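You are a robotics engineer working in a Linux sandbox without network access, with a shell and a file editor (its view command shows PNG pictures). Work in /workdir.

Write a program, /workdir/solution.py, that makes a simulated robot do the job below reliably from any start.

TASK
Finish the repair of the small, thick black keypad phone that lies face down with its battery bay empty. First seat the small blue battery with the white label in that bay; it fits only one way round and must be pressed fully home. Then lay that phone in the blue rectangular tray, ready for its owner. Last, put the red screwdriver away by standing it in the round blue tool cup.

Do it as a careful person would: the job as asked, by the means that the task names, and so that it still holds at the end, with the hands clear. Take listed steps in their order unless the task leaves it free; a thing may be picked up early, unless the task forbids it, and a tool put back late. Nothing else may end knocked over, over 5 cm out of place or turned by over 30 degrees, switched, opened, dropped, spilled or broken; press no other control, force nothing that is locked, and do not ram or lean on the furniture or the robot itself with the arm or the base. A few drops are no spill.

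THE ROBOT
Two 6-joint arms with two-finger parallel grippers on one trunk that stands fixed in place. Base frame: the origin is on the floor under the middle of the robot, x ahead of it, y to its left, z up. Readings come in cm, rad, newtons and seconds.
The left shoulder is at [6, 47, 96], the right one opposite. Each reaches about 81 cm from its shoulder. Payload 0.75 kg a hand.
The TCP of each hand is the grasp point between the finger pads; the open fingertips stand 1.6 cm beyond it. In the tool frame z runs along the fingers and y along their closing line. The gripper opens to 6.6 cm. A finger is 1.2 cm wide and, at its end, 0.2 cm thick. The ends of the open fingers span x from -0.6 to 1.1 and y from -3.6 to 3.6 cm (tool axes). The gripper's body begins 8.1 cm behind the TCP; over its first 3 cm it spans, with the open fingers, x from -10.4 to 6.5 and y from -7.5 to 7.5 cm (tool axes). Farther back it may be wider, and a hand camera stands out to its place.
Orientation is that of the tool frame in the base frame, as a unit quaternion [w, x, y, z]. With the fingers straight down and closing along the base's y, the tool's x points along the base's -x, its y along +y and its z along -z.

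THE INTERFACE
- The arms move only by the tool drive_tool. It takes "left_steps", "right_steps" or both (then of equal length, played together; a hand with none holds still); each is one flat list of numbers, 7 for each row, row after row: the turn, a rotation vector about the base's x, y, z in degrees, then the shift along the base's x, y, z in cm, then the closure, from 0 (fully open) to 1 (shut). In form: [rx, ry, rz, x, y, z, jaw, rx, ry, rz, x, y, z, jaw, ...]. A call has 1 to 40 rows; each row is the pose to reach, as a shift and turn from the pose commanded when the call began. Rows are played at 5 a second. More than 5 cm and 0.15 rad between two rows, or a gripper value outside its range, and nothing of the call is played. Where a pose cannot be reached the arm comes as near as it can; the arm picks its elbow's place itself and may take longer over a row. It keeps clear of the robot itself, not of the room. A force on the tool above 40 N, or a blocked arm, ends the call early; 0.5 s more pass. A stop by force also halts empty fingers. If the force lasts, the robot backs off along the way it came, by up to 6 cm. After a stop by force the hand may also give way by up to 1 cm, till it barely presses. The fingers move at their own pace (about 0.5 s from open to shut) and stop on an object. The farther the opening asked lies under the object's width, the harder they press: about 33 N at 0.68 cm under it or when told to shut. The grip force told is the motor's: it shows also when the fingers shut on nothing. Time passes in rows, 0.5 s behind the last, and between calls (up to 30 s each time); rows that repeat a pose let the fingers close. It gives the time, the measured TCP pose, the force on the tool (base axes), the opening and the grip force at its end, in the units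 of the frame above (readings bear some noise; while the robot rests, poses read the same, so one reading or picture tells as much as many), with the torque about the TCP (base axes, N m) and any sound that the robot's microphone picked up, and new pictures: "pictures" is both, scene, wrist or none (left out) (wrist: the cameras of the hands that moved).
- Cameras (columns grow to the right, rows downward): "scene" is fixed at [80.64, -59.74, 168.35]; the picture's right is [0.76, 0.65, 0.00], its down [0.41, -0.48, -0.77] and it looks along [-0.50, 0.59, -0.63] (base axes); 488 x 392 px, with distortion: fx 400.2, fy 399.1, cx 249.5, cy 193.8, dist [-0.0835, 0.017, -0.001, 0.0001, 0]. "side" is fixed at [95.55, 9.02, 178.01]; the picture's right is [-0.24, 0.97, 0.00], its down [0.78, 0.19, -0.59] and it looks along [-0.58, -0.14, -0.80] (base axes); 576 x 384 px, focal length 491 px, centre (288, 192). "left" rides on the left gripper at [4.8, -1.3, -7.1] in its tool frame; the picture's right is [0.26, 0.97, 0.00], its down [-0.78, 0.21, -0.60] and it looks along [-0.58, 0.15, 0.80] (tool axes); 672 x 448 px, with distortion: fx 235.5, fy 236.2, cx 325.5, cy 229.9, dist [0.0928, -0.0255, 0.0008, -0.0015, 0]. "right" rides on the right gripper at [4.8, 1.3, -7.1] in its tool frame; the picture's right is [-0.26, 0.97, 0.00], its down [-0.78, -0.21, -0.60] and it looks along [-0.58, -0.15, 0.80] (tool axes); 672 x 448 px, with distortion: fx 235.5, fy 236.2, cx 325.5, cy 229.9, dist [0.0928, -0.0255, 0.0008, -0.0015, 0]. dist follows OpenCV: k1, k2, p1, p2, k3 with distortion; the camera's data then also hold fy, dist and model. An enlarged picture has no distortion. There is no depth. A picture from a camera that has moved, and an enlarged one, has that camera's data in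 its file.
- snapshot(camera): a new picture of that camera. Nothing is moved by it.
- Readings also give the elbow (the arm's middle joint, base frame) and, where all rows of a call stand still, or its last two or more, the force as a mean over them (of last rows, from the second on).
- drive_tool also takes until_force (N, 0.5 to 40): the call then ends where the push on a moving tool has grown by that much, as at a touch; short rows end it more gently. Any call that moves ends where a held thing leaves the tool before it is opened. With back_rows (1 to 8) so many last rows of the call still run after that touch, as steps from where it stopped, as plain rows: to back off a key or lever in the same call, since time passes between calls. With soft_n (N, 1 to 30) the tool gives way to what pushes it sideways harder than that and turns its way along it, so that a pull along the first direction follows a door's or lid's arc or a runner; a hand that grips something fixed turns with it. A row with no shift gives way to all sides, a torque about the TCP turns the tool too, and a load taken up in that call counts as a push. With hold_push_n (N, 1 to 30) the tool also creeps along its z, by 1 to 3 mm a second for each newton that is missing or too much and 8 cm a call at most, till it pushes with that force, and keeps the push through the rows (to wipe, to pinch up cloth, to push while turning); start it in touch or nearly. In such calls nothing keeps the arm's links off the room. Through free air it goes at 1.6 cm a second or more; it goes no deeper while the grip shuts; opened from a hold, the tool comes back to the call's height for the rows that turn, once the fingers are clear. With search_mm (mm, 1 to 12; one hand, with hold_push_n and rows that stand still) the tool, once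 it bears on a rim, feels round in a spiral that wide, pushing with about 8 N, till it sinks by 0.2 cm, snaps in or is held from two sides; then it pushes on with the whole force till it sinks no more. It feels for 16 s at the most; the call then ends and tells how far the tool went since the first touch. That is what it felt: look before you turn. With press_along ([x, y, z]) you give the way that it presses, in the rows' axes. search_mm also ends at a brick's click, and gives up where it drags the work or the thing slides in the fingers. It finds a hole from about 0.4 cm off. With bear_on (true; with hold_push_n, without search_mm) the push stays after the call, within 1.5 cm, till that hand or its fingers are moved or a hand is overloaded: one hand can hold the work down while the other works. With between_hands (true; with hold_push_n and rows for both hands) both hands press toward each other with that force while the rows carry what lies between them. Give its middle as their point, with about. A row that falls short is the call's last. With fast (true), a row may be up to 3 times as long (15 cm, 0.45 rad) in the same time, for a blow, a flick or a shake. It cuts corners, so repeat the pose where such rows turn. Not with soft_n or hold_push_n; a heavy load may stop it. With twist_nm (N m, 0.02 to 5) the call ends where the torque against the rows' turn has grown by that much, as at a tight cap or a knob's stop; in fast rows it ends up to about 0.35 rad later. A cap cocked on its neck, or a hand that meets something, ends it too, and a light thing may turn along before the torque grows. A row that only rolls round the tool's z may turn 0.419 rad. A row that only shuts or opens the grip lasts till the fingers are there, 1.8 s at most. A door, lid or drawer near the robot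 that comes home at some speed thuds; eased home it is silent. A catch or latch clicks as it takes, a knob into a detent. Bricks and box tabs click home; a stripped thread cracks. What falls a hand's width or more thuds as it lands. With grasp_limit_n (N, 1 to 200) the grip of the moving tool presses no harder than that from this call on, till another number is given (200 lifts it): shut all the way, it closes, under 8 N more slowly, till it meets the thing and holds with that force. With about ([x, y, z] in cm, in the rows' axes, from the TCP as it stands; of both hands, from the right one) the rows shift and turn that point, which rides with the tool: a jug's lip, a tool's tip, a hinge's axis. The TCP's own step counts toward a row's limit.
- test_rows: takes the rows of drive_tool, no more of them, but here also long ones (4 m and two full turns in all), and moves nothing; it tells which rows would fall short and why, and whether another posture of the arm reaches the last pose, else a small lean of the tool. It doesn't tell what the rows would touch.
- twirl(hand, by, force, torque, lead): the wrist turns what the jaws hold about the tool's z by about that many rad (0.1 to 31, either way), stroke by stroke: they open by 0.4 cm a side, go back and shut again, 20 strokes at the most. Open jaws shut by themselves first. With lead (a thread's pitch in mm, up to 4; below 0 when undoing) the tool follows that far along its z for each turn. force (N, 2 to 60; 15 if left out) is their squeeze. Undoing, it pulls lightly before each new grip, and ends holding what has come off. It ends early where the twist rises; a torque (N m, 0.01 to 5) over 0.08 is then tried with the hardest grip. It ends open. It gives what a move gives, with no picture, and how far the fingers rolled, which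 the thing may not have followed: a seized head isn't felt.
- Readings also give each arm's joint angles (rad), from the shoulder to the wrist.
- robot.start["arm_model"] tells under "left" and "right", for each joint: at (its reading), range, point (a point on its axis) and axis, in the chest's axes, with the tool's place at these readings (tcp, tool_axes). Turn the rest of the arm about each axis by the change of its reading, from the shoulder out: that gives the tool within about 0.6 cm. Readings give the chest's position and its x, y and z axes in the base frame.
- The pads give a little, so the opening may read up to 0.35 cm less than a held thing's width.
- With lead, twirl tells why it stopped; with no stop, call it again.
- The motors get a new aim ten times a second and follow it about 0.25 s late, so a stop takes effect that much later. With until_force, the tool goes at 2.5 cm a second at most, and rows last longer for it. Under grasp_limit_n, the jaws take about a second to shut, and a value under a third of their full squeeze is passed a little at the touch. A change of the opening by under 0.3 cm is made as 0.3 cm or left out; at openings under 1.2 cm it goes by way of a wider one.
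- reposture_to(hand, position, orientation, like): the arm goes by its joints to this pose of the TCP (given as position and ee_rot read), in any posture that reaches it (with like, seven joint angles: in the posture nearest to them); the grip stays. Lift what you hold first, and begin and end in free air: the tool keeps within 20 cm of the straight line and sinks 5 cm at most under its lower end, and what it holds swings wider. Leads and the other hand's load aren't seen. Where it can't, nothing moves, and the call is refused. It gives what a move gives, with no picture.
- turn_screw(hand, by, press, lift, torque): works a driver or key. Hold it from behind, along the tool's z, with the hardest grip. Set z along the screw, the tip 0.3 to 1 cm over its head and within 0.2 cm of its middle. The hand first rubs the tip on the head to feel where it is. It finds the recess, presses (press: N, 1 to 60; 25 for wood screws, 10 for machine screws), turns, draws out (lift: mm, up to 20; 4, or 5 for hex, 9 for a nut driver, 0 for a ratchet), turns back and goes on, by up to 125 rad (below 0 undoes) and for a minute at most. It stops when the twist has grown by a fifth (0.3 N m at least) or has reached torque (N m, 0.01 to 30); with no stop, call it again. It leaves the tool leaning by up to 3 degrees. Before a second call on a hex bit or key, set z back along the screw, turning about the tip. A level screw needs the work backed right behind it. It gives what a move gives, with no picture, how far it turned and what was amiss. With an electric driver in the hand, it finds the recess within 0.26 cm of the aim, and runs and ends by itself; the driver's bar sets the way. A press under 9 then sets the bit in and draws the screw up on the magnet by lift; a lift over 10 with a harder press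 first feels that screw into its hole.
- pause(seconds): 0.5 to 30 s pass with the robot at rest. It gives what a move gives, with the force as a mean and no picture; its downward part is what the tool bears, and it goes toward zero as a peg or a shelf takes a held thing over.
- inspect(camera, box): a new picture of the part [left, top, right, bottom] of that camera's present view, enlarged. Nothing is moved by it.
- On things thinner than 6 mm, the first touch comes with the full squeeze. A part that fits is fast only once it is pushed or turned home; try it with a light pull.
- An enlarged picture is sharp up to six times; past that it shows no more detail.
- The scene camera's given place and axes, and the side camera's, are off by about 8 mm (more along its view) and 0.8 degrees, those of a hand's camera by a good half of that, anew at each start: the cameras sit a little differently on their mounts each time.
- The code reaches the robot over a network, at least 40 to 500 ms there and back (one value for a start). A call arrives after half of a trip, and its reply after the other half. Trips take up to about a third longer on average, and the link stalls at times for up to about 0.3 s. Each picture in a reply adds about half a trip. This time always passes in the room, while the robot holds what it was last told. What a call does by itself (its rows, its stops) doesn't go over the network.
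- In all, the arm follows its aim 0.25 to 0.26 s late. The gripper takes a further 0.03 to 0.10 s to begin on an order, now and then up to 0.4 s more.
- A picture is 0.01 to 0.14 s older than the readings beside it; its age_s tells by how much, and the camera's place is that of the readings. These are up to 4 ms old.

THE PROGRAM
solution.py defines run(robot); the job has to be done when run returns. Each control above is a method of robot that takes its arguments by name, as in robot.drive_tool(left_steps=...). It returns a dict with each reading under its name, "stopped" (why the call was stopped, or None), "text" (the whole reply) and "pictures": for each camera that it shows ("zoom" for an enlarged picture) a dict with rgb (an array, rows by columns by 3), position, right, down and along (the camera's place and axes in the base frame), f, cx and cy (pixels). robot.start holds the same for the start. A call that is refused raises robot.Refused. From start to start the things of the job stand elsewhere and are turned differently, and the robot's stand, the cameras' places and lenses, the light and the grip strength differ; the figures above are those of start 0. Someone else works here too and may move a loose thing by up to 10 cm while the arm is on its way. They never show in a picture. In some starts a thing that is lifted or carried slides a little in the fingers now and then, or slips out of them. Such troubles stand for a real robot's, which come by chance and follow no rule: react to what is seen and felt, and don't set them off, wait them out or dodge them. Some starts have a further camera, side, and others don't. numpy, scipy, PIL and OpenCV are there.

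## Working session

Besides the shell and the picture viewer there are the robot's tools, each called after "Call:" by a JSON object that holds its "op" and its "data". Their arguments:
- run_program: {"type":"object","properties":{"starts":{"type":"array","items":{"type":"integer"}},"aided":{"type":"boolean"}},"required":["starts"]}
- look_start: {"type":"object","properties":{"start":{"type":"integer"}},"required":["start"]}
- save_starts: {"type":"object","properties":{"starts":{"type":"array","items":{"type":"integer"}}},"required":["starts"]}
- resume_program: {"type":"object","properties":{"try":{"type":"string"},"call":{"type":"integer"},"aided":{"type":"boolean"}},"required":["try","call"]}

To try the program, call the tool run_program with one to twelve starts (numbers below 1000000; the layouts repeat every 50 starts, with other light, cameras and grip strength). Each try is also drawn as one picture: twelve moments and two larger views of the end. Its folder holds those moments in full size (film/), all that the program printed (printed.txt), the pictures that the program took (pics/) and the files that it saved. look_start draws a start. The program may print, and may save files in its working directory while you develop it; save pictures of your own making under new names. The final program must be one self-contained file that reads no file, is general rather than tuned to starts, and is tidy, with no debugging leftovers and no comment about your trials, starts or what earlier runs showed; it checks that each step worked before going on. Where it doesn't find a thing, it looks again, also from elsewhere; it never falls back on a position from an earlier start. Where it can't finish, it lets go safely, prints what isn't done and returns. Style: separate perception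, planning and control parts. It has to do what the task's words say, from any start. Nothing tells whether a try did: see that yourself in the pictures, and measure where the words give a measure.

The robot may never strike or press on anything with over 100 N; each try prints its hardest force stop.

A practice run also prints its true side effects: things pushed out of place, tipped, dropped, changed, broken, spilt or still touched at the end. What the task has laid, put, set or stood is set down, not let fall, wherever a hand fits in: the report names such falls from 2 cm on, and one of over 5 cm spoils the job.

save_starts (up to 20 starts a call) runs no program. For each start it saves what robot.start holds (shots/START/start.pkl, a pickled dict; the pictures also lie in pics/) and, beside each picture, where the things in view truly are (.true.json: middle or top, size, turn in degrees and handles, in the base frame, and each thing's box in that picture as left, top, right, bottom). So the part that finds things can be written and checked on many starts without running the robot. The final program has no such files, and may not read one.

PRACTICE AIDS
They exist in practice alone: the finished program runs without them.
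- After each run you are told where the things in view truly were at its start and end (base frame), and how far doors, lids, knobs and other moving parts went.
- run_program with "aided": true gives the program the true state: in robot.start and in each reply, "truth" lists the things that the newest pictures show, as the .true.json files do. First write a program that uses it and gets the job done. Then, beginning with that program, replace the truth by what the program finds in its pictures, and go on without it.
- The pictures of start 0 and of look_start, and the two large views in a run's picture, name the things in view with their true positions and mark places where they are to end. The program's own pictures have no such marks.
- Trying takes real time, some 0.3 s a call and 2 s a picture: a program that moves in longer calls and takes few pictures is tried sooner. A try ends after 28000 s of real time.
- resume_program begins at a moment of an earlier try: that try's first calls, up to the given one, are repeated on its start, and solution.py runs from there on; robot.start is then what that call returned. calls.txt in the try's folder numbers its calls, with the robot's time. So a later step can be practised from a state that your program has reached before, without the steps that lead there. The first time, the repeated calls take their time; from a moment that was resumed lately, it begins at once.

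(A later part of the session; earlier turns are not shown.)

```bash
cd /workdir; sed -n 330,660p src/p2_perception.py
```

```text
    search_widths = (0.5, 0.3, 0.15, 0.08)
    corners = box((-0.8, 1.6), (-4.3, 4.3), (-1.0, 1.6))

    def edges(self, eye):
        edges = []
        for side in (-1, 1):
            ridge, back, flare, end = (0.989, -0.12, 0.089, 1.66) if side * eye[1] > 0 else (0.955, -0.095, 0.208, 1.62)
            y = side * 3.3
            edges += [line((ridge + 0.056, side * 3.367, 1.35), (ridge + 0.492, side * 4.098, -0.6), side, 0.13),
                      line((0.1, y, end), (0.75, y, end), side, 0.07),
                      line((back - 0.25 * flare, y, 1.35), (back - 2.5 * flare, y, -0.9), -side, 0.14)]
        return np.vstack(edges)


BATTERY, PHONE, PHONE_BACK, LOADED_PHONE = Battery(), Phone(), PhoneBack(), LoadedPhone()
TRAY, CUP, SCREWDRIVER, FINGERS = Tray(), Cup(), Screwdriver(), Fingers()


# ---------------------------------------------------------------- perception: search and fit

@dataclass
class Sighting:
    pose: np.ndarray
    support: float
    seen: float
    match: float = 0.0

    @property
    def evidence(self):
        """Edges that are found count for a sighting, edges that are missed against it, hidden ones not at all."""
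        return self.seen * (self.support - 0.4)


def propose(shape, view, area, lift):
    """Likely flat poses in an area (x0, x1, y0, y1), by masked correlation in top views of the picture."""
    reach = np.linalg.norm(shape.corners[:, :2], axis=1).max() + 2.5
    half = int(reach / shape.grain)
    xs = np.arange(area[0] - half * shape.grain, area[1] + reach, shape.grain)
    ys = np.arange(area[2] - half * shape.grain, area[3] + reach, shape.grain)
    size = [fft.next_fast_len(len(axis), True) for axis in (xs, ys)]
    tops = []
    for height in shape.layers:
        points = np.stack(np.broadcast_arrays(xs[:, None], ys, COUNTER_Z + shape.rest_height + lift + height), -1)
        pixels = view.project(points)
        valid = np.float32(view.shows(pixels, 0))
        if not valid.any():
            return []
        level = view.level(shape.channel, pixels, 0.4 * shape.grain * view.scale(points[valid > 0]))
        level = (level - level[valid > 0].mean()) * valid
        tops.append([fft.rfft2(layer, size) for layer in (valid, level, level * level)])

    def correlate(spectrum, kernel):
        return fft.irfft2(spectrum * kernel, size)[:len(xs) - 2 * half, :len(ys) - 2 * half]

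    offsets = np.arange(-half, half + 1) * shape.grain
    scores = []
    for yaw in shape.yaws:
        cos, sin = np.cos(yaw), np.sin(yaw)
        paint = shape.paint(cos * offsets[:, None] + sin * offsets, cos * offsets - sin * offsets[:, None])
        mask = np.float32(~np.isnan(paint))
        paint = np.float32(np.nan_to_num(paint - np.nanmean(paint)))
        ones, plain, square = (np.conj(fft.rfft2(layer, size)) for layer in (mask, paint, paint * paint))
        score = 0
        for valid, level, level_square in tops:
            pixels = np.maximum(correlate(valid, ones), 1)
            level_sum, paint_sum = correlate(level, ones), correlate(valid, plain)
            level_spread = np.maximum(correlate(level_square, ones) - level_sum ** 2 / pixels, 0) + pixels * 0.08 ** 2
            paint_spread = np.maximum(correlate(valid, square) - paint_sum ** 2 / pixels, 0.7 * np.sum(paint * paint))
            shared = correlate(level, plain) - level_sum * paint_sum / pixels
            score = score + shared / np.sqrt(level_spread * paint_spread) * (pixels > 0.5 * mask.sum())
        scores.append(score / len(tops))
    scores = np.array(scores)
    peaks = np.argwhere((scores == ndimage.maximum_filter(scores, (5, 9, 9), mode=("wrap", "nearest", "nearest")))
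                        & (scores > shape.least_match))
    peaks = sorted(map(tuple, peaks), key=lambda peak: -scores[peak])[:shape.proposals]
    return [(flat_pose(xs[i + half], ys[j + half], shape.yaws[k]) @ shift(z=shape.rest_height + lift), float(scores[k, i, j]))
            for k, i, j in peaks]


def share_seen(edges, seen):
    """How much of a shape's edges is seen; it takes both lengthwise and crosswise ones."""
    lengthwise = np.abs(edges[:, 4]) > np.abs(edges[:, 3])
    if lengthwise.all() or not lengthwise.any():
        return seen.mean(-1)
    return np.sqrt(seen[..., lengthwise].mean(-1) * seen[..., ~lengthwise].mean(-1))


def measure_edges(shape, view, pose, width):
    """For the visible edge samples: their points, picture normals, nearest edge pixels and whether one was found."""
    edges = shape.edges(apply(inverse(pose), view.eye))
    points = apply(pose, edges[:, :3])
    pixels = view.project(points)
    seen = view.shows(pixels)
    if seen.sum() < 8:
        return None
    share = share_seen(edges, seen)
    edges, pixels, points = edges[seen], pixels[seen], points[seen]
    tangents = unit(view.project(points + 0.01 * edges[:, 3:6] @ pose[:3, :3].T) - pixels)
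    normals = tangents[:, ::-1] * (1, -1)
    scale = view.scale(points)
    radius = max(2.0, width * scale)
    blur = max(0.5, radius / 5)
    steps = np.linspace(-radius, radius, 25)
    across = pixels[:, None] + steps[:, None] * normals[:, None]
    slope = 0
    for along in np.linspace(-0.08, 0.08, 5) * scale:
        centre = across + along * tangents[:, None]
        offset = max(1.0, blur) * normals[:, None]
        slope = slope + (view.sample(shape.channel, centre + offset, blur) - view.sample(shape.channel, centre - offset, blur)) / 5
    polarity = edges[:, 6:]
    slope = np.where(polarity == 0, np.abs(slope), slope * polarity)
    inner = slope[:, 1:-1]
    crests = np.where((inner >= slope[:, :-2]) & (inner >= slope[:, 2:]), inner, 0)
    best = np.argmax(crests * np.exp(-(steps[1:-1] / radius) ** 2), axis=1)
    rows = np.arange(len(best))
    before, peak, after = slope[rows, best], slope[rows, best + 1], slope[rows, best + 2]
    between = np.clip(0.5 * (before - after) / np.minimum(before - 2 * peak + after, -1e-6), -0.5, 0.5)
    targets = pixels + (steps[best + 1] + between * (steps[1] - steps[0]))[:, None] * normals
    found = crests[rows, best] > shape.contrast * (view.sample("light", targets[None], blur)[0] + 10)
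    return edges[:, :3], normals, targets, found & view.shows(targets, 1), radius, share


def nudged(pose, step, pivot):
    """A pose shifted by a step's first half, and turned by its second half about a point of the pose's frame."""
    rotation = rotation_by(step[3:])
    return pose @ pose_of(rotation, step[:3] + pivot - rotation @ pivot)


LYING, LEANING = (3, 3, 1, 0.07, 0.07, 0.3), (3, 3, 2, 0.3, 0.3, 0.3)


def fit(shape, views, guess, leeway, widths=None, pivot=np.zeros(3)):
    """Fit a shape's pose to the edges in the views. `leeway` is how far the guess may be off."""
    step, leeway = np.zeros(6), np.array(leeway, float)
    for width in np.repeat(widths or shape.search_widths, 2):
        measured = [(view, measure_edges(shape, view, nudged(guess, step, pivot), width)) for view in views]
        measured = [(view, *edges) for view, edges in measured if edges]
        if not measured:
            return Sighting(guess, 0.0, 0.0)

        def misses(step):
            pose = nudged(guess, step, pivot)
            return np.concatenate([np.sum((view.project(apply(pose, points)) - targets) * normals, axis=1) / radius
                                   for view, points, normals, targets, _, radius, _ in measured])

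        found = np.concatenate([edges[4] for edges in measured])
        miss = misses(step)
        slopes = np.column_stack([(misses(step + 1e-4 * axis) - miss) / 1e-4 for axis in np.eye(6)])
        change = np.zeros(6)
        for softness in (0.6, 0.4, 0.25, 0.15):
            weights = found / (1 + ((miss + slopes @ change) / softness) ** 2) ** 2 / 0.5 ** 2
            normal = slopes.T @ (slopes * weights[:, None]) + np.diag(leeway ** -2)
            change = -np.linalg.solve(normal, slopes.T @ (weights * miss) + step / leeway ** 2)
        step = step + change
    support = np.mean(found & (np.abs(misses(step)) < 0.45))
    return Sighting(nudged(guess, step, pivot), float(support), max(edges[6] for edges in measured))


def search(shape, view, area, lift=0.0):
    """The sightings of a shape about so far over an area of the counter, the best first. Off the counter it may lean."""
    if shape is LOADED_PHONE:
        guesses = [(sighting.pose @ inverse(PHONE.seat), sighting.match)
                   for sighting in search(BATTERY, view, area, lift + PHONE.seat[2, 3])]
    else:
        guesses = propose(shape, view, area, lift)
    sightings = []
    for guess, match in guesses:
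        sighting = fit(shape, [view], guess, LEANING if lift > 1 else LYING)
        sighting.match = match
        if shape.coloured_right(view, sighting.pose):
            sightings.append(sighting)
    return sorted(sightings, key=lambda sighting: -sighting.evidence - sighting.match)


def scan(shape, view, guess, distance, angle):
    """The few poses near a guess, shifted across the view and turned in their plane, whose edges match the picture best."""
    grain = shape.search_widths[2]
    edges = shape.edges(apply(inverse(guess), view.eye))
    steps = grain * np.arange(-int(distance / grain), int(distance / grain) + 1)
    offsets = box(steps, steps, [0]) @ view.pose[:3, :3].T
    reach = np.linalg.norm(edges[:, :2], axis=1).max()
    yaws = grain / reach * np.arange(-int(angle * reach / grain), int(angle * reach / grain) + 1)
    scores = []
    for yaw in yaws:
        pose = guess @ turn("z", yaw)
        points = apply(pose, edges[:, :3]) + offsets[:, None]
        pixels = view.project(points)
        blur = max(0.5, 0.4 * grain * view.scale(points[len(offsets) // 2]))
        sideways = 1.5 * blur * unit(view.project(points + 0.01 * edges[:, 3:6] @ pose[:3, :3].T) - pixels)[..., ::-1] * (1, -1)
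        slope = view.sample(shape.channel, pixels + sideways, blur) - view.sample(shape.channel, pixels - sideways, blur)
        slope = np.where(edges[:, 6] == 0, np.abs(slope), slope * edges[:, 6]) / (view.sample("light", pixels, blur) + 10)
        scores.append(np.mean(view.shows(pixels) * (np.clip(slope / (3 * shape.contrast), 0, 1) - 0.2), axis=1))
    scores = np.reshape(scores, (len(yaws), len(steps), len(steps)))
    peaks = sorted(map(tuple, np.argwhere(scores == ndimage.maximum_filter(scores, 3))), key=lambda peak: -scores[peak])
    return [shift(*offsets[i * len(steps) + j]) @ guess @ turn("z", yaws[k]) for k, i, j in peaks[:4]]


def laid_flat(shape, pose):
    return flat_pose(*pose[:2, 3], yaw_of(pose)) @ shift(z=shape.rest_height)


def around(pose, distance):
    x, y = pose[:2, 3]
    return x - distance, x + distance, y - distance, y + distance


def like(shape, pose, other):
    """Of the poses in which a thing looks the same, the one that is nearest to another."""
    if shape is CUP:
        return pose @ turn("z", -turned(pose, other))
    return pose @ turn("z", np.pi) if shape is TRAY and abs(turned(pose, other)) > np.pi / 2 else pose


def has_moved(shape, pose, before, distance=3.5):
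    return apart(pose, before) > distance or abs(turned(like(shape, pose, before), before)) > 0.19


def convincing(shape, view, sightings, doubt):
    """The sightings that convince. The less is seen and the less is known of the place, the better the edges have to match."""
    for sighting in sightings:
        needed = shape.least_support + 0.3 * min(doubt, 1) * max(0.8 - sighting.seen, 0)
        if sighting.seen > shape.least_seen and sighting.support >= needed and shape.coloured_right(view, sighting.pose):
            yield sighting


def best_of(sightings):
    """The best of some sightings, or None. Earlier ones are preferred, and a very good one is taken at once."""
    best = None
    for sighting in sightings:
        if best is None or sighting.evidence > best.evidence + 0.02:
            best = sighting
        if best.support > 0.9 and best.seen > 0.6:
            break
    return best


def in_plain_view(shape, view, sighting):
    """Whether most of a thing is seen, and a flat one not edge on."""
    from_above = unit(apply(inverse(sighting.pose), view.eye))[2] > 0.35
    return sighting.seen > 0.5 and (from_above or shape in (CUP, SCREWDRIVER))


def recognise(shape, view, guess, doubt):
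    """A convincing sighting of a thing that is expected within `doubt` of a pose, or None."""
    angle = 0.02 + 0.03 * doubt
    leeway = (doubt + 0.3, doubt + 0.3, 0.2 + 0.4 * doubt, angle, angle, 3 * angle)

    def sightings():
        yield fit(shape, [view], guess, leeway)
        for farther in (0, -1, 1) if doubt >= 1 else (0,):
            middle = shift(*farther * view.pose[:3, 2]) @ guess
            for start in [middle] + scan(shape, view, middle, doubt + 0.6, 0.0 if shape is CUP else 2 * angle):
                yield fit(shape, [view], start, leeway, shape.search_widths[2:])
        if doubt >= 1:
            yield from search(shape, view, around(guess, doubt + 2.0), guess[2, 3] - COUNTER_Z - shape.rest_height)

    def leaning():
        for pitch, roll in ((0, 0), (0.3, 0), (-0.3, 0), (0, 0.4), (0, -0.4)) if shape.may_lean and doubt >= 1 else ():
            yield fit(shape, [view], guess @ turn("x", pitch) @ turn("y", roll), LEANING)

    return best_of(convincing(shape, view, sightings(), doubt)) or best_of(convincing(shape, view, leaning(), doubt))


def recognise_held(shape, view, guess, pivot):
    """A convincing sighting of a thing in the fingers, which may have slid, sunk or swung about a point of it; or None."""
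    slides = [(along, 0) for along in (0, 0.35, -0.35, 0.75, -0.75, 1.2, -1.2)] + [(0, -0.5), (0, -1.0)]
    starts = (nudged(guess, np.array([0, *slide, swing, 0, 0]), pivot) for swing in (0, 0.2, -0.2, 0.4, -0.4, 0.6, -0.6) for slide in slides)
    sightings = (fit(shape, [view], start, (0.25, 0.5, 0.35, 0.17, 0.04, 0.04), shape.search_widths[1:], pivot) for start in starts)
    if shape is SCREWDRIVER:
        # It is seen through the gap between the fingers, and how much of it they hide is not known.
        view.hidden[:] = 0
        return best_of(sighting for sighting in sightings if sighting.support > 0.3 and sighting.seen > 0.5)
    return best_of(convincing(shape, view, sightings, 1.0))


def against_seat(things):
    """The battery's pose in the frame of its seat."""
    return inverse(things[PHONE] @ PHONE.seat) @ things[BATTERY]


def over_bay(offset):
    """Whether a battery at this pose against its seat lies the right way round, with most of it over the bay."""
    return abs(offset[0, 3]) < 1.2 and abs(offset[1, 3]) < 0.6 and abs(turned(offset, np.eye(4))) < 0.4


def covers_plate(offset):
    """Whether a battery at this pose against its seat may hide the plate that the phone is known by."""
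    return apply(PHONE.seat @ offset, BATTERY.corners)[:, 1].max() > 2.4


def in_bay(offset):
    """Whether a battery at this pose against its seat lies within the bay, ready to be pressed."""
    return np.linalg.norm(offset[:2, 3]) < 0.25 and abs(turned(offset, np.eye(4))) < 0.07 and offset[2, 3] < 0.33


def is_home(offset, before, snap_heard):
    """Whether a pressed battery is fully home, from its poses against its seat now and before the press."""
    if snap_heard:
        return tilt_of(offset) < 0.06 and (offset[2, 3] < 0.11 or before[2, 3] - offset[2, 3] > 0.07)
    return tilt_of(offset) < 0.03 and offset[2, 3] < 0.035


def in_tray(things):
    """Whether the phone lies flat on the tray's floor."""
    pose = inverse(things[TRAY]) @ things[LOADED_PHONE]
    return abs(pose[0, 3]) < 3.0 and abs(pose[1, 3]) < 1.6 and pose[2, 3] < 1.0 and tilt_of(pose) < 0.1


def red_in_cup(view, cup):
    """The area of red within the cup's mouth, in cm^2."""
    steps = np.arange(-3.3, 3.35, 0.1)
    points = box(steps, steps, [CUP.height])
    pixels = view.project(apply(cup, points[np.hypot(*points[:, :2].T) < 3.3]))
    return 0.01 * np.sum((view.level("red", pixels[None], 0.5)[0] > 0.4) & view.shows(pixels, 0))


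def find_fingers(views):
    """Where the open fingers truly are in views given in the tool frame."""
    starts = [(0, 0, 0), *box((-0.4, 0.4), (-0.4, 0.4), (-0.5, 0.5))]
    loose = [fit(FINGERS, views, shift(*start), (1.2, 1.2, 1.2, 0.006, 0.006, 0.006)) for start in starts]
    best = max(loose, key=lambda sighting: sighting.support)
    return fit(FINGERS, views, best.pose, (1, 1, 1, 0.004, 0.004, 0.004), (0.15, 0.08, 0.06))
```

```bash
cd /workdir; cat src/p3_planning.py
```

```text
# ---------------------------------------------------------------- planning: arm and hand

class Kinematics:
    """An arm as waist, shoulder, elbow and a spherical wrist (roll, pitch, roll)."""
    easy = np.array([(-1.9, -0.5, 0.9, -1.6, 0.5, -2.45), (1.9, 1.5, 2.1, 1.6, 1.7, 2.45)])
    margin = np.array([(0.5, 0.5, 0.26, 1.0, 0.3, 0.4), (0.5, 0.3, 0.3, 1.0, 0.3, 0.4)])

    def __init__(self, start, side):
        model = start["arm_model"][side]
        points = np.array(model["point"])
        self.shoulder = points[1] + start["chest position"]
        self.upper = np.linalg.norm(points[3] - points[1])
        self.fore = np.linalg.norm(points[5] - points[3])
        self.hand = np.linalg.norm(model["tcp"] - points[5])

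    def forward(self, joints):
        waist, lean, bend, twist, pitch, roll = joints
        elbow = shift(*self.shoulder) @ turn("z", waist) @ turn("y", lean) @ shift(z=self.upper)
        wrist = elbow @ turn("y", bend) @ shift(z=self.fore)
        return wrist @ turn("z", twist) @ turn("y", pitch) @ turn("z", roll) @ shift(z=self.hand)

    def joints(self, poses, least_bend=0.0):
        """The joints for a pose or an array of poses; where they are too far, the arm points at them."""
        wrist = poses[..., :3, 3] - self.hand * poses[..., :3, 2] - self.shoulder
        x, y, z = np.moveaxis(wrist, -1, 0)
        cosine = (x * x + y * y + z * z - self.upper ** 2 - self.fore ** 2) / (2 * self.upper * self.fore)
        bend = np.arccos(np.clip(cosine, -1, np.cos(least_bend)))
        waist = np.arctan2(y, x)
        lean = np.arctan2(np.hypot(x, y), z) - np.arctan2(self.fore * np.sin(bend), self.upper + self.fore * np.cos(bend))
        slope = lean + bend
        across = np.stack([-np.sin(waist), np.cos(waist), 0 * waist], -1)
        along = np.stack([np.cos(waist) * np.sin(slope), np.sin(waist) * np.sin(slope), np.cos(slope)], -1)
        rest = np.stack([np.cross(across, along), across, along], -2) @ poses[..., :3, :3]
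        return np.stack([waist, lean, bend, np.arctan2(rest[..., 1, 2], rest[..., 0, 2]),
                         np.arccos(np.clip(rest[..., 2, 2], -1, 1)), np.arctan2(rest[..., 2, 1], -rest[..., 2, 0])], -1)

    def strain(self, poses, slack=1.0):
        """0 for easy poses, about 1 near a limit, infinite beyond `slack` times the margin."""
        joints = self.joints(poses)
        excess = np.maximum(np.maximum((self.easy[0] - joints) / self.margin[0], (joints - self.easy[1]) / self.margin[1]), 0)
        return np.where(excess.max(-1) > slack, np.inf, np.sum(excess ** 2, -1))


FULL_OPENING = 6.6
FINGERTIP = np.array([0.43, 0.0, 1.6])
FINGER_SECTIONS = np.array([(1.6, -0.15, 1.0, 0.2), (-3.3, -1.5, 2.2, 2.1), (-5.0, -2.85, 2.85, 2.5), (-7.0, -2.1, 2.1, 2.6)])
HAND_PARTS = [box(np.linspace(-2.1, 2.1, 3), np.linspace(-7.6, 7.6, 9), (-7.2, -10)),
              box(np.linspace(2, 6.5, 3), np.linspace(-2.6, 2.6, 3), (-6.8, -9.4)),
              box(np.linspace(-11, -4, 4), np.linspace(-2.8, 2.8, 3), (-9.4, -14)),
              box((-4, 4), (-3.5, 3.5), (-13, -17, -21, -24))]
HAND_BODY = np.vstack(HAND_PARTS)


def finger_points(opening, side, depths):
    """The corners of a finger's cross-sections at these values of the tool's z."""
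    z, *columns = FINGER_SECTIONS[::-1].T
    sections = zip(depths, *(np.interp(depths, z, column) for column in columns))
    return np.vstack([box((low, high), side * (opening / 2 + np.array([0, thickness])), [depth])
                      for depth, low, high, thickness in sections])


def finger_hulls(opening):
    return [finger_points(opening, side, depths) for side in (-1, 1) for depths in ((1.6, -3.3), (-3.3, -5.0), (-5.0, -7.0))]


def outline_points(shape):
    """Points on the faces of a shape's bounding box, in its own frame."""
    low, high = shape.corners.min(0), shape.corners.max(0)
    return box(*(np.linspace(a, b, int((b - a) / 1.1) + 2) for a, b in zip(low, high)))


@dataclass
class Hand:
    """What a hand carries through the room: its opening, a held shape and that shape's pose in the tool frame."""
    opening: float = FULL_OPENING
    load: Shape = None
    grip: np.ndarray = None

    def tips(self):
        """Points of the fingers and the load."""
        points = [finger_points(self.opening, side, np.linspace(1.6, -7, 15)) for side in (-1, 1)]
        return np.vstack(points + ([apply(self.grip, outline_points(self.load))] if self.load else []))

    def hulls(self):
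        return finger_hulls(self.opening) + ([apply(self.grip, self.load.corners)] if self.load else [])


# ---------------------------------------------------------------- planning: clearance and routes

class Ground:
    """The part of the counter that is known to be there and free: where the things lay at first, and in front of that."""

    def __init__(self, things):
        points = np.vstack([apply(pose, shape.corners)[:, :2] for shape, pose in things.items() if shape is not CUP])
        self.low, self.high = np.minimum(points.min(0), (COUNTER_FRONT, np.inf)), points.max(0)
        self.sides = ConvexHull([*points, self.low, (self.low[0], self.high[1])]).equations

    def outside(self, points):
        """How far points are outside of it; below 0 within."""
        return (points[..., :2] @ self.sides[:, :2].T + self.sides[:, 2]).max(-1)


def distance_to(shape, points, hollow):
    """How far points, given in a shape's frame, are from it; 0 within."""
    extent = np.abs(shape.corners).max(0)
    dx, dy = np.moveaxis(np.abs(points[..., :2]) - extent[:2] + shape.rounding, -1, 0)
    outside = np.hypot(np.maximum(dx, 0), np.maximum(dy, 0)) + np.minimum(np.maximum(dx, dy), 0) - shape.rounding
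    inside = -outside - (shape.wall if hollow else np.inf)
    return np.hypot(np.maximum(np.maximum(outside, inside), 0), np.maximum(points[..., 2] - extent[2], 0))


def carried(poses, points):
    """Points of the tool frame as they lie for each of several tool poses."""
    return points @ np.swapaxes(poses[..., :3, :3], -1, -2) + poses[..., None, :3, 3]


def clearance(poses, hand, things, hollow=True):
    """For each tool pose the room around the hand. Its body needs more room, and stays over low clutter."""
    tips, body = carried(poses, hand.tips()), carried(poses, HAND_BODY)
    room = body[..., 2].min(-1) - COUNTER_Z - 2.0
    for shape, pose in things.items():
        local = inverse(pose)
        room = np.minimum(room, distance_to(shape, apply(local, tips), hollow).min(-1))
        room = np.minimum(room, distance_to(shape, apply(local, body), False).min(-1) - 0.7)
    return room


def height_of(poses, hand):
    return carried(poses, hand.tips())[..., 2].min(-1) - COUNTER_Z


def between(a, b, count):
    return [a + (b - a) * share for share in np.linspace(0, 1, count + 1)[1:]]


def route(kinematics, start, goal, hand, things):
    """The corners of the lowest clear way between two tool poses, or None. Between them the joints move evenly."""
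    ends = np.array([start, goal])
    joints, heights = kinematics.joints(ends), height_of(ends, hand)
    radii = np.linalg.norm(ends[:, :2, 3] - kinematics.shoulder[:2], axis=1)
    distance, angle = gap(start, goal)
    length = distance + 10 * angle
    needed = min(0.6 + 0.06 * length, 2.0)
    allowed = np.minimum(clearance(ends, hand, things), needed) - 0.15
    for height in (-np.inf if length < 7 else 2.5, 3.5, 5, 7, 9, 11, 14, 18, 23):
        raised = joints - np.outer(np.maximum(height - heights, 0) / radii, (0, 1, 0, 0, 0, 0))
        legs = [between(joints[0], raised[0], 6), between(*raised, int(length) + 4), between(raised[1], joints[1], 6)]
        poses = [np.array([kinematics.forward(point) for point in leg]) for leg in legs]
        limits = (allowed[0], max(allowed.min(), 0.05) if length < 7 else needed - 0.15, max(allowed[1], 0.05))
        if all(clearance(leg, hand, things).min() >= limit for leg, limit in zip(poses, limits)):
            return [kinematics.forward(point) for point in raised] + [goal]
    return None


def viewpoint(arm, shown, work, things, ground, doubt, lowest):
    """A tool pose near `work`, turned like it and at least `lowest` higher, that shows some shapes at their poses well.

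    The greater the doubt about their place, the more a full view counts against the way to go.
    A load is kept low and over the counter.
    """
    eye, span = arm.eye(), 1.0 + 0.5 * min(doubt, 2.0) + max(np.ptp(shape.corners[:, 2]) for shape in shown) / 8
    offsets = box(np.arange(-8, 9) * span, np.arange(-8, 9) * span, lowest + np.array([0, 0.8, 2, 3.5, 5.5, 8]) * span)
    poses = np.tile(work, (len(offsets), 1, 1))
    poses[:, :3, 3] += offsets

    def shares(shape, pose, error):
        edges = shape.edges(apply(inverse(pose) @ shift(z=lowest) @ work, eye.eye))
        points = apply(pose, edges[:, :3] + error) - offsets[:, None]
        return share_seen(edges, eye.shows(eye.project(apply(inverse(work), points)), 8))

    share = np.mean([np.min([shares(shape, pose, error) for shape, pose in shown.items()], 0)
                     for error in ((doubt, 0, 0), (-doubt, 0, 0), (0, doubt, 0), (0, -doubt, 0))], 0)
    costs = np.linalg.norm(offsets * (1, 1, 2.0 if arm.hand.load else 0.6), axis=1) + 0.3 * arm.strain(poses, 1.4)
    costs += 200 * np.maximum(min(0.27 + 0.2 * doubt, 0.8) - share, 0) - (10 + 20 * doubt) * np.sqrt(np.minimum(share, 0.9))
    if arm.hand.load:
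        middle = (work @ arm.hand.grip)[:3, 3]
        costs[ground.outside(middle + offsets) > max(ground.outside(middle), -3.0)] = np.inf
    for index in np.argsort(costs)[:600]:
        high_enough = np.hypot(*offsets[index, :2]) < 4 or height_of(poses[index], arm.hand) > 2.2
        if np.isfinite(costs[index]) and high_enough and clearance(poses[index], arm.hand, things, False) > 0.3 + 0.6 * doubt:
            return poses[index]
    return None


# ---------------------------------------------------------------- planning: holds, goals and detours

@dataclass
class Handling:
    """How a thing is gripped: its width, the opening to come with, where along it, and how low the fingertips go.

    The first of the places and depths are the best; with the fingertips over `shallowest` a thing is not carried off.
    The tilt costs are for raising and for lowering the camera's side, which lets a long load fill the picture.
    The last cost is for a blind hold.
    """
    width: float
    opening: float
    places: tuple
    depths: tuple
    shallowest: float
    tilt_costs: tuple
    blind_cost: float = 0.0


PHONE_HANDLING = Handling(5.2, FULL_OPENING, (-0.2, -1.5, -3.0, -4.2), (0.3, 0.5, 0.7), 0.95, (1.5, 11.0))
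HANDLING = {BATTERY: Handling(3.9, 5.2, (0.0, -1.3, 1.3, -2.4, 2.4), (0.1, 0.19, 0.28), 0.7, (5.0, 5.0)),
            PHONE: PHONE_HANDLING, LOADED_PHONE: PHONE_HANDLING,
            SCREWDRIVER: Handling(0.9, 2.4, (-3.8, -4.4, -2.8, -1.3, 0.0, 1.4, 2.7), (-0.45, -0.3), 0.3, (0.5, 0.5), 1.5)}


def hold_at(y, depth, yaw, tilt):
    """A tool pose in a thing's frame, with the fingertips' lower corner at a depth. The camera's side goes down by `tilt`."""
    return shift(0, y, depth + 0.55 * abs(np.sin(tilt))) @ turn("z", yaw) @ turn("y", np.pi - tilt) @ shift(*-FINGERTIP)


def is_blind(holds):
    """Whether a hold has the thing's +y end behind the fingers, as the hand's camera sees it."""
    return holds[..., 1, 0] < 0


def holds_of(shape, places=None, depths=None, rolls=(0.0, 0.2, -0.2)):
    """The ways to grip a thing across, at so many of its places and depths, and what each costs."""
    handling, holds, costs = HANDLING[shape], [], []
    for y, depth, roll, yaw, tilt in itertools.product(handling.places[:places], handling.depths[:depths], rolls,
                                                       (np.pi / 2, -np.pi / 2), np.radians(np.arange(-30, 40, 6))):
        middle = shift(z=depth + 0.6 * abs(roll))
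        holds.append(middle @ turn("y", roll) @ hold_at(y, 0, yaw, tilt))
        costs.append(0.5 * abs(y - handling.places[0]) + handling.tilt_costs[int(tilt > 0)] * tilt ** 2
                     + 10 * abs(roll) + 8 * (depth - handling.depths[0]) + handling.blind_cost * is_blind(holds[-1]))
    return np.array(holds), np.array(costs)


@dataclass
class Destination:
    """Where a thing may go: poses in the frame of a base (None: the room), their costs, and the way down to them."""
    base: Shape
    poses: np.ndarray
    costs: np.ndarray
    rise: float

    def goals(self, things):
        return things[self.base] @ self.poses if self.base else self.poses


def standing_in_cup():
    """On its tip and leaning a little toward a near part of the rim, so that the tip does not skid when it is let go."""
    choices = list(itertools.product(np.radians(np.arange(0, 360, 12)), np.radians((-14, -8, 8, 14, 20)), (0.5, 1.2)))
    upright = turn("z", np.pi / 2) @ turn("x", -np.pi / 2) @ shift(y=-SCREWDRIVER.tip)
    poses = [turn("z", heading) @ shift(1.8 * np.sign(lean) - 8 * np.tan(lean), 0, CUP.floor + drop) @ turn("y", lean) @ upright
             for heading, lean, drop in choices]
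    return Destination(CUP, np.array(poses), np.array([8 * abs(lean) + drop - 1.1 for _, lean, drop in choices]), 9.2)


def on_counter(pose):
    return Destination(None, pose[None], np.zeros(1), 2.5)


IN_BAY = Destination(PHONE, PHONE.seat[None], np.zeros(1), 2.5)
IN_TRAY = Destination(TRAY, np.array([shift(z=TRAY.floor) @ turn("z", yaw) for yaw in (0, np.pi)]), np.zeros(2), 4.3)
IN_CUP = standing_in_cup()
DESTINATIONS = {BATTERY: IN_BAY, PHONE: IN_TRAY, LOADED_PHONE: IN_TRAY, SCREWDRIVER: IN_CUP}


@dataclass
class Transfer:
    """A thing's way in one grip: the tool's pose in its frame, and its last pose in the frame of the destination's base."""
    arm: object
    hold: np.ndarray
    goal: np.ndarray
    cost: float


def reach_costs(arm, poses, holds, rise, slack=1.0):
    """The cost of being at a thing and over it, for each of its poses (rows) and each hold (columns)."""
    tools = poses[:, None] @ holds
    return arm.strain(tools, slack) + 0.5 * arm.strain(shift(z=rise) @ tools, max(slack, 1.3))


def crowding(tools, hand, things, least, up=np.array([0, 0, 1])):
    """The cost of little room for tool poses and the way down to them."""
    room = np.min([clearance(shift(*rise * up) @ tools, hand, things) for rise in (0, 1.5, 4)], 0)
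    return np.where(room < least, np.inf, 0.8 / np.maximum(room, 0.1))


def without(things, *shapes):
    return {shape: pose for shape, pose in things.items() if shape not in shapes}


def lies_flat(shape, pose):
    return abs(pose[2, 3] - COUNTER_Z - shape.rest_height) < 1e-3 and tilt_of(pose) < 1e-3


def near(points, things, distance):
    """The things that are, seen from above, at most so far from some of these points."""
    return [shape for shape, pose in things.items()
            if distance_to(shape, apply(inverse(pose), points * (1, 1, 0)), False).min() <= distance]


def supports_of(shape, pose, things):
    """The things that a thing at this pose lies on, lies in or leans against."""
    if lies_flat(shape, pose) or not shape.may_lean:
        return []
    points = apply(pose, outline_points(shape) * (0.7 if tilt_of(pose) < 0.13 else 1.1))
    return near(points, without(things, shape, BATTERY, SCREWDRIVER), 0.0)


def riders_of(shape, things):
    return [other for other, pose in things.items() if shape in supports_of(other, pose, things)]


def neighbours_of(shape, things):
    return near(apply(things[shape], outline_points(shape)), without(things, shape), 2.5)


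def is_stuck(shape, things):
    """Whether a thing has to be dragged free before a grip: there is no room for one, or a thin thing leans."""
    pose = things[shape]
    leans = tilt_of(pose) > 0.13 and apply(pose, shape.corners)[:, 2].min() < COUNTER_Z + 0.45
    return shape is BATTERY and leans or not len(grips_of(shape, things)[0])


def grips_of(shape, things):
    """The holds for picking a thing up where it lies, and their costs. One that doesn't lie flat takes any that fits."""
    pose, hand = things[shape], Hand(HANDLING[shape].opening)
    if not lies_flat(shape, pose):
        (holds, costs), least = holds_of(shape), 0.04
    elif shape is SCREWDRIVER:
        (holds, costs), least = holds_of(shape, depths=1), 0.15
    else:
        (holds, costs), least = holds_of(shape, 3, 1, [0.0]), 0.3
    costs = costs + crowding(pose @ holds, hand, without(things, shape), least, pose[:3, 2])
    usable = np.isfinite(costs) & (height_of(pose @ holds, hand) > -0.15)
    return holds[usable], costs[usable]


def plan_transfer(arms, shape, destination, things, former=None):
    """The cheapest way to bring a thing to a destination in one grip, or None.

    A held thing keeps its grip, and holds like that of a former plan are preferred. What goes into the cup has to be in sight.
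    """
    handling, plans = HANDLING[shape], []
    holder = [arm for arm in arms if arm.hand.load is shape]
    holds, grip_costs = (inverse(holder[0].hand.grip)[None], np.zeros(1)) if holder else grips_of(shape, things)
    if destination is IN_CUP:
        grip_costs = np.where(is_blind(holds), np.inf, grip_costs)
    if former:
        grip_costs = grip_costs + [2 * gap(hold, former.hold)[1] for hold in holds]
    for arm in holder or arms:
        if holder:
            first, costs = arm.pose[None], grip_costs
        else:
            first = things[shape] @ holds
            costs = grip_costs + reach_costs(arm, things[shape][None], holds, 3.0, 1.2 if former else 1.0)[0]
        goals = destination.goals(things)
        costs = costs + destination.costs[:, None] + reach_costs(arm, goals, holds, destination.rise, 1.35 if holder else 1.2 if former else 1.0)
        costs = costs + 0.05 * np.abs(arm.kinematics.joints(goals[:, None] @ holds) - arm.kinematics.joints(first)).sum(-1)
        order = np.argsort(costs, axis=None)[:600]
        rows, columns = np.unravel_index(order[np.isfinite(costs.flat[order])], costs.shape)
        if len(rows):
            others = without(things, shape, PHONE if destination is IN_BAY else None)
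            tools = goals[rows] @ holds[columns]
            totals = costs[rows, columns] + crowding(tools, Hand(handling.width + 0.5), others, 0.05 if holder else 0.2)
            best = np.argmin(totals)
            plans.append(Transfer(arm, holds[columns[best]], destination.poses[rows[best]], totals[best]))
    return min((plan for plan in plans if np.isfinite(plan.cost)), key=lambda plan: plan.cost, default=None)


def costs_to(arms, shape, things, goals):
    """The rough cost of bringing a thing from where it lies to each of many poses."""
    holds, grip_costs = grips_of(shape, things)
    best = np.inf
    for arm in arms:
        costs = grip_costs + reach_costs(arm, things[shape][None], holds, 3.0)[0]
        few = np.argsort(costs)[:50]
        best = np.minimum(best, (costs[few] + reach_costs(arm, goals, holds[few], 2.5)).min(1, initial=np.inf))
    return best


def costs_from(arms, shape, things, starts):
    """The rough cost of bringing a thing from each of many poses to its destination."""
    destination, (holds, costs) = DESTINATIONS[shape], holds_of(shape, 1, 1, [0.0])
    return np.min([costs + reach_costs(arm, starts, holds, 3.0) + reach_costs(arm, destination.goals(things), holds, destination.rise).min(0)
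                   for arm in arms], axis=(0, 2))


def free_spots(shape, things, ground):
    """Flat poses on the ground with room around them, and what each costs."""
    spots = np.array([flat_pose(x, y, yaw) @ shift(z=shape.rest_height) for x, y, yaw in itertools.product(
        *(np.arange(low, high, 2.0) for low, high in zip(ground.low + 0.6, ground.high)), np.radians(np.arange(0, 360, 15)))])
    spots = spots[(ground.outside(spots[:, :3, 3]) < -2.0) & (ground.outside(carried(spots, box([0], (-6, 6), [0]))).max(-1) < 1.0)]
    outline = outline_points(shape)
    outline = outline[outline[:, 2] == outline[:, 2].min()]
    room = np.full(len(spots), 10.0)
    for other, pose in without(things, shape).items():
        room = np.minimum(room, distance_to(other, apply(inverse(pose), carried(spots, outline)), False).min(-1))
    return spots[room > 2.0], 0.3 * np.maximum(4.0 - room[room > 2.0], 0)


def nearest_spot(arm, things, ground):
    """A free spot near a hand where it can lay its load down, or None."""
    spots, costs = free_spots(arm.hand.load, things, ground)
    tools = spots @ inverse(arm.hand.grip)
    costs = costs + reach_costs(arm, spots, inverse(arm.hand.grip)[None], 2.5, 1.2)[:, 0]
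    costs = costs + 0.3 * np.abs(arm.kinematics.joints(tools) - arm.kinematics.joints(arm.pose)) @ (8, 8, 4, 2, 2, 1)
    order = np.argsort(costs)[:300]
    costs = costs[order] + crowding(tools[order], Hand(), without(things, arm.hand.load), 0.5)
    return spots[order[np.argmin(costs)]] if np.isfinite(costs).any() else None


def plan_touch(arms, pose, yaws, things):
    """An arm and a tool pose, as upright as may be, with the fingertips at a level pose's origin; or None."""
    choices = list(itertools.product(yaws, np.radians(np.arange(-24, 31, 6))))
    holds = np.array([hold_at(0, 0, yaw, tilt) for yaw, tilt in choices])
    tools, plans = pose @ holds, []
    for arm in arms:
        costs = [5 * tilt ** 2 + 0.5 * abs(np.cos(yaw)) + 0.03 * gap(tool, arm.pose)[0] + 0.3 * gap(tool, arm.pose)[1]
                 for (yaw, tilt), tool in zip(choices, tools)]
        costs = costs + reach_costs(arm, pose[None], holds, 3.0, 1.3)[0] + crowding(tools, Hand(1.0), things, 0.3)
        plans.append((costs.min(), arm, tools[np.argmin(costs)]))
    cost, arm, tool = min(plans, key=lambda plan: plan[0])
    return (arm, tool) if np.isfinite(cost) else None


def dragging_spot(shape, pose):
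    """Where to put a fingertip on a thing to drag it: on its top, toward its low side if it leans."""
    corners = apply(pose, shape.corners[shape.corners[:, 2] == shape.corners[:, 2].max()])
    weights = 1 + np.tanh(corners[:, 2].mean() - corners[:, 2]) / 3
    return shift(*np.average(corners, 0, weights)) @ turn("z", yaw_of(pose))


def plan_drag(arm, tool, shape, things, ground):
    """A short, level shift that gives a thing the most room without running it into another."""
    headings, lengths = np.radians(np.arange(0, 360, 15)), np.arange(0, 10.1, 0.5)
    shifts = lengths[:, None] * np.stack([np.cos(headings), np.sin(headings), 0 * headings], -1)[:, None]
    outline = apply(things[shape], outline_points(shape))
    foot = outline[outline[:, 2] < outline[:, 2].min() + 0.3]
    points, room = outline * (1, 1, 0) + shifts[:, :, None], 10.0
    for other, pose in without(things, shape).items():
        inside = other is TRAY and distance_to(other, apply(inverse(pose), foot), False).max() == 0
        room = np.minimum(room, distance_to(other, apply(inverse(pose), points), inside))
    overlap, lack = np.maximum(0.4 - room, 0).mean(-1), np.maximum(3.0 - room, 0)
    tools = np.tile(tool, (*shifts.shape[:2], 1, 1))
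    tools[..., :3, 3] += shifts
    costs = lengths + 3 * lack.max(-1) + 8 * lack.mean(-1) + np.minimum(arm.strain(tools, 1.4), 30)
    costs += 3 * np.maximum(ground.outside(things[shape][:3, 3] + shifts) + 3, 0)
    costs += 50 * (np.logical_or.accumulate(overlap > overlap[:, :1] + 0.005, axis=1) | (lengths < 1.5))
    return shifts[np.unravel_index(np.argmin(costs), costs.shape)]


def onward_cost(arms, shape, things):
    """What the transfers cost that are still to come and that depend on where a thing lies."""
    if shape is PHONE:
        seating, laying = plan_transfer(arms, BATTERY, IN_BAY, things), plan_transfer(arms, PHONE, IN_TRAY, things)
        return (seating.cost if seating else np.inf) + (laying.cost if laying else 8.0)
    plan = plan_transfer(arms, shape, DESTINATIONS[shape], things)
    return plan.cost if plan else np.inf


def plan_detour(arms, shape, things, ground):
    """The best free spot to bring a thing to first, and what the whole then costs."""
    spots, costs = free_spots(shape, things, ground)
    if not len(spots):
        return None, np.inf
    costs = costs + 0.03 * np.linalg.norm((spots - things[shape])[:, :2, 3], axis=1)
    onward = costs_from(arms, shape, things, spots)
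    if shape is PHONE:
        onward = np.minimum(onward, 8.0) + costs_to(arms, BATTERY, things, spots @ PHONE.seat)
    rough = costs + costs_to(arms, shape, things, spots) + onward
    best = (None, np.inf)
    for rank, index in enumerate(np.argsort(rough)[:120]):
        if not np.isfinite(rough[index]) or rank >= 15 and best[0] is not None:
            break
        first = plan_transfer(arms, shape, on_counter(spots[index]), things)
        total = first.cost + costs[index] + onward_cost(arms, shape, {**things, shape: spots[index]}) if first else np.inf
        if total < best[1]:
            best = (spots[index], total)
    return best
```

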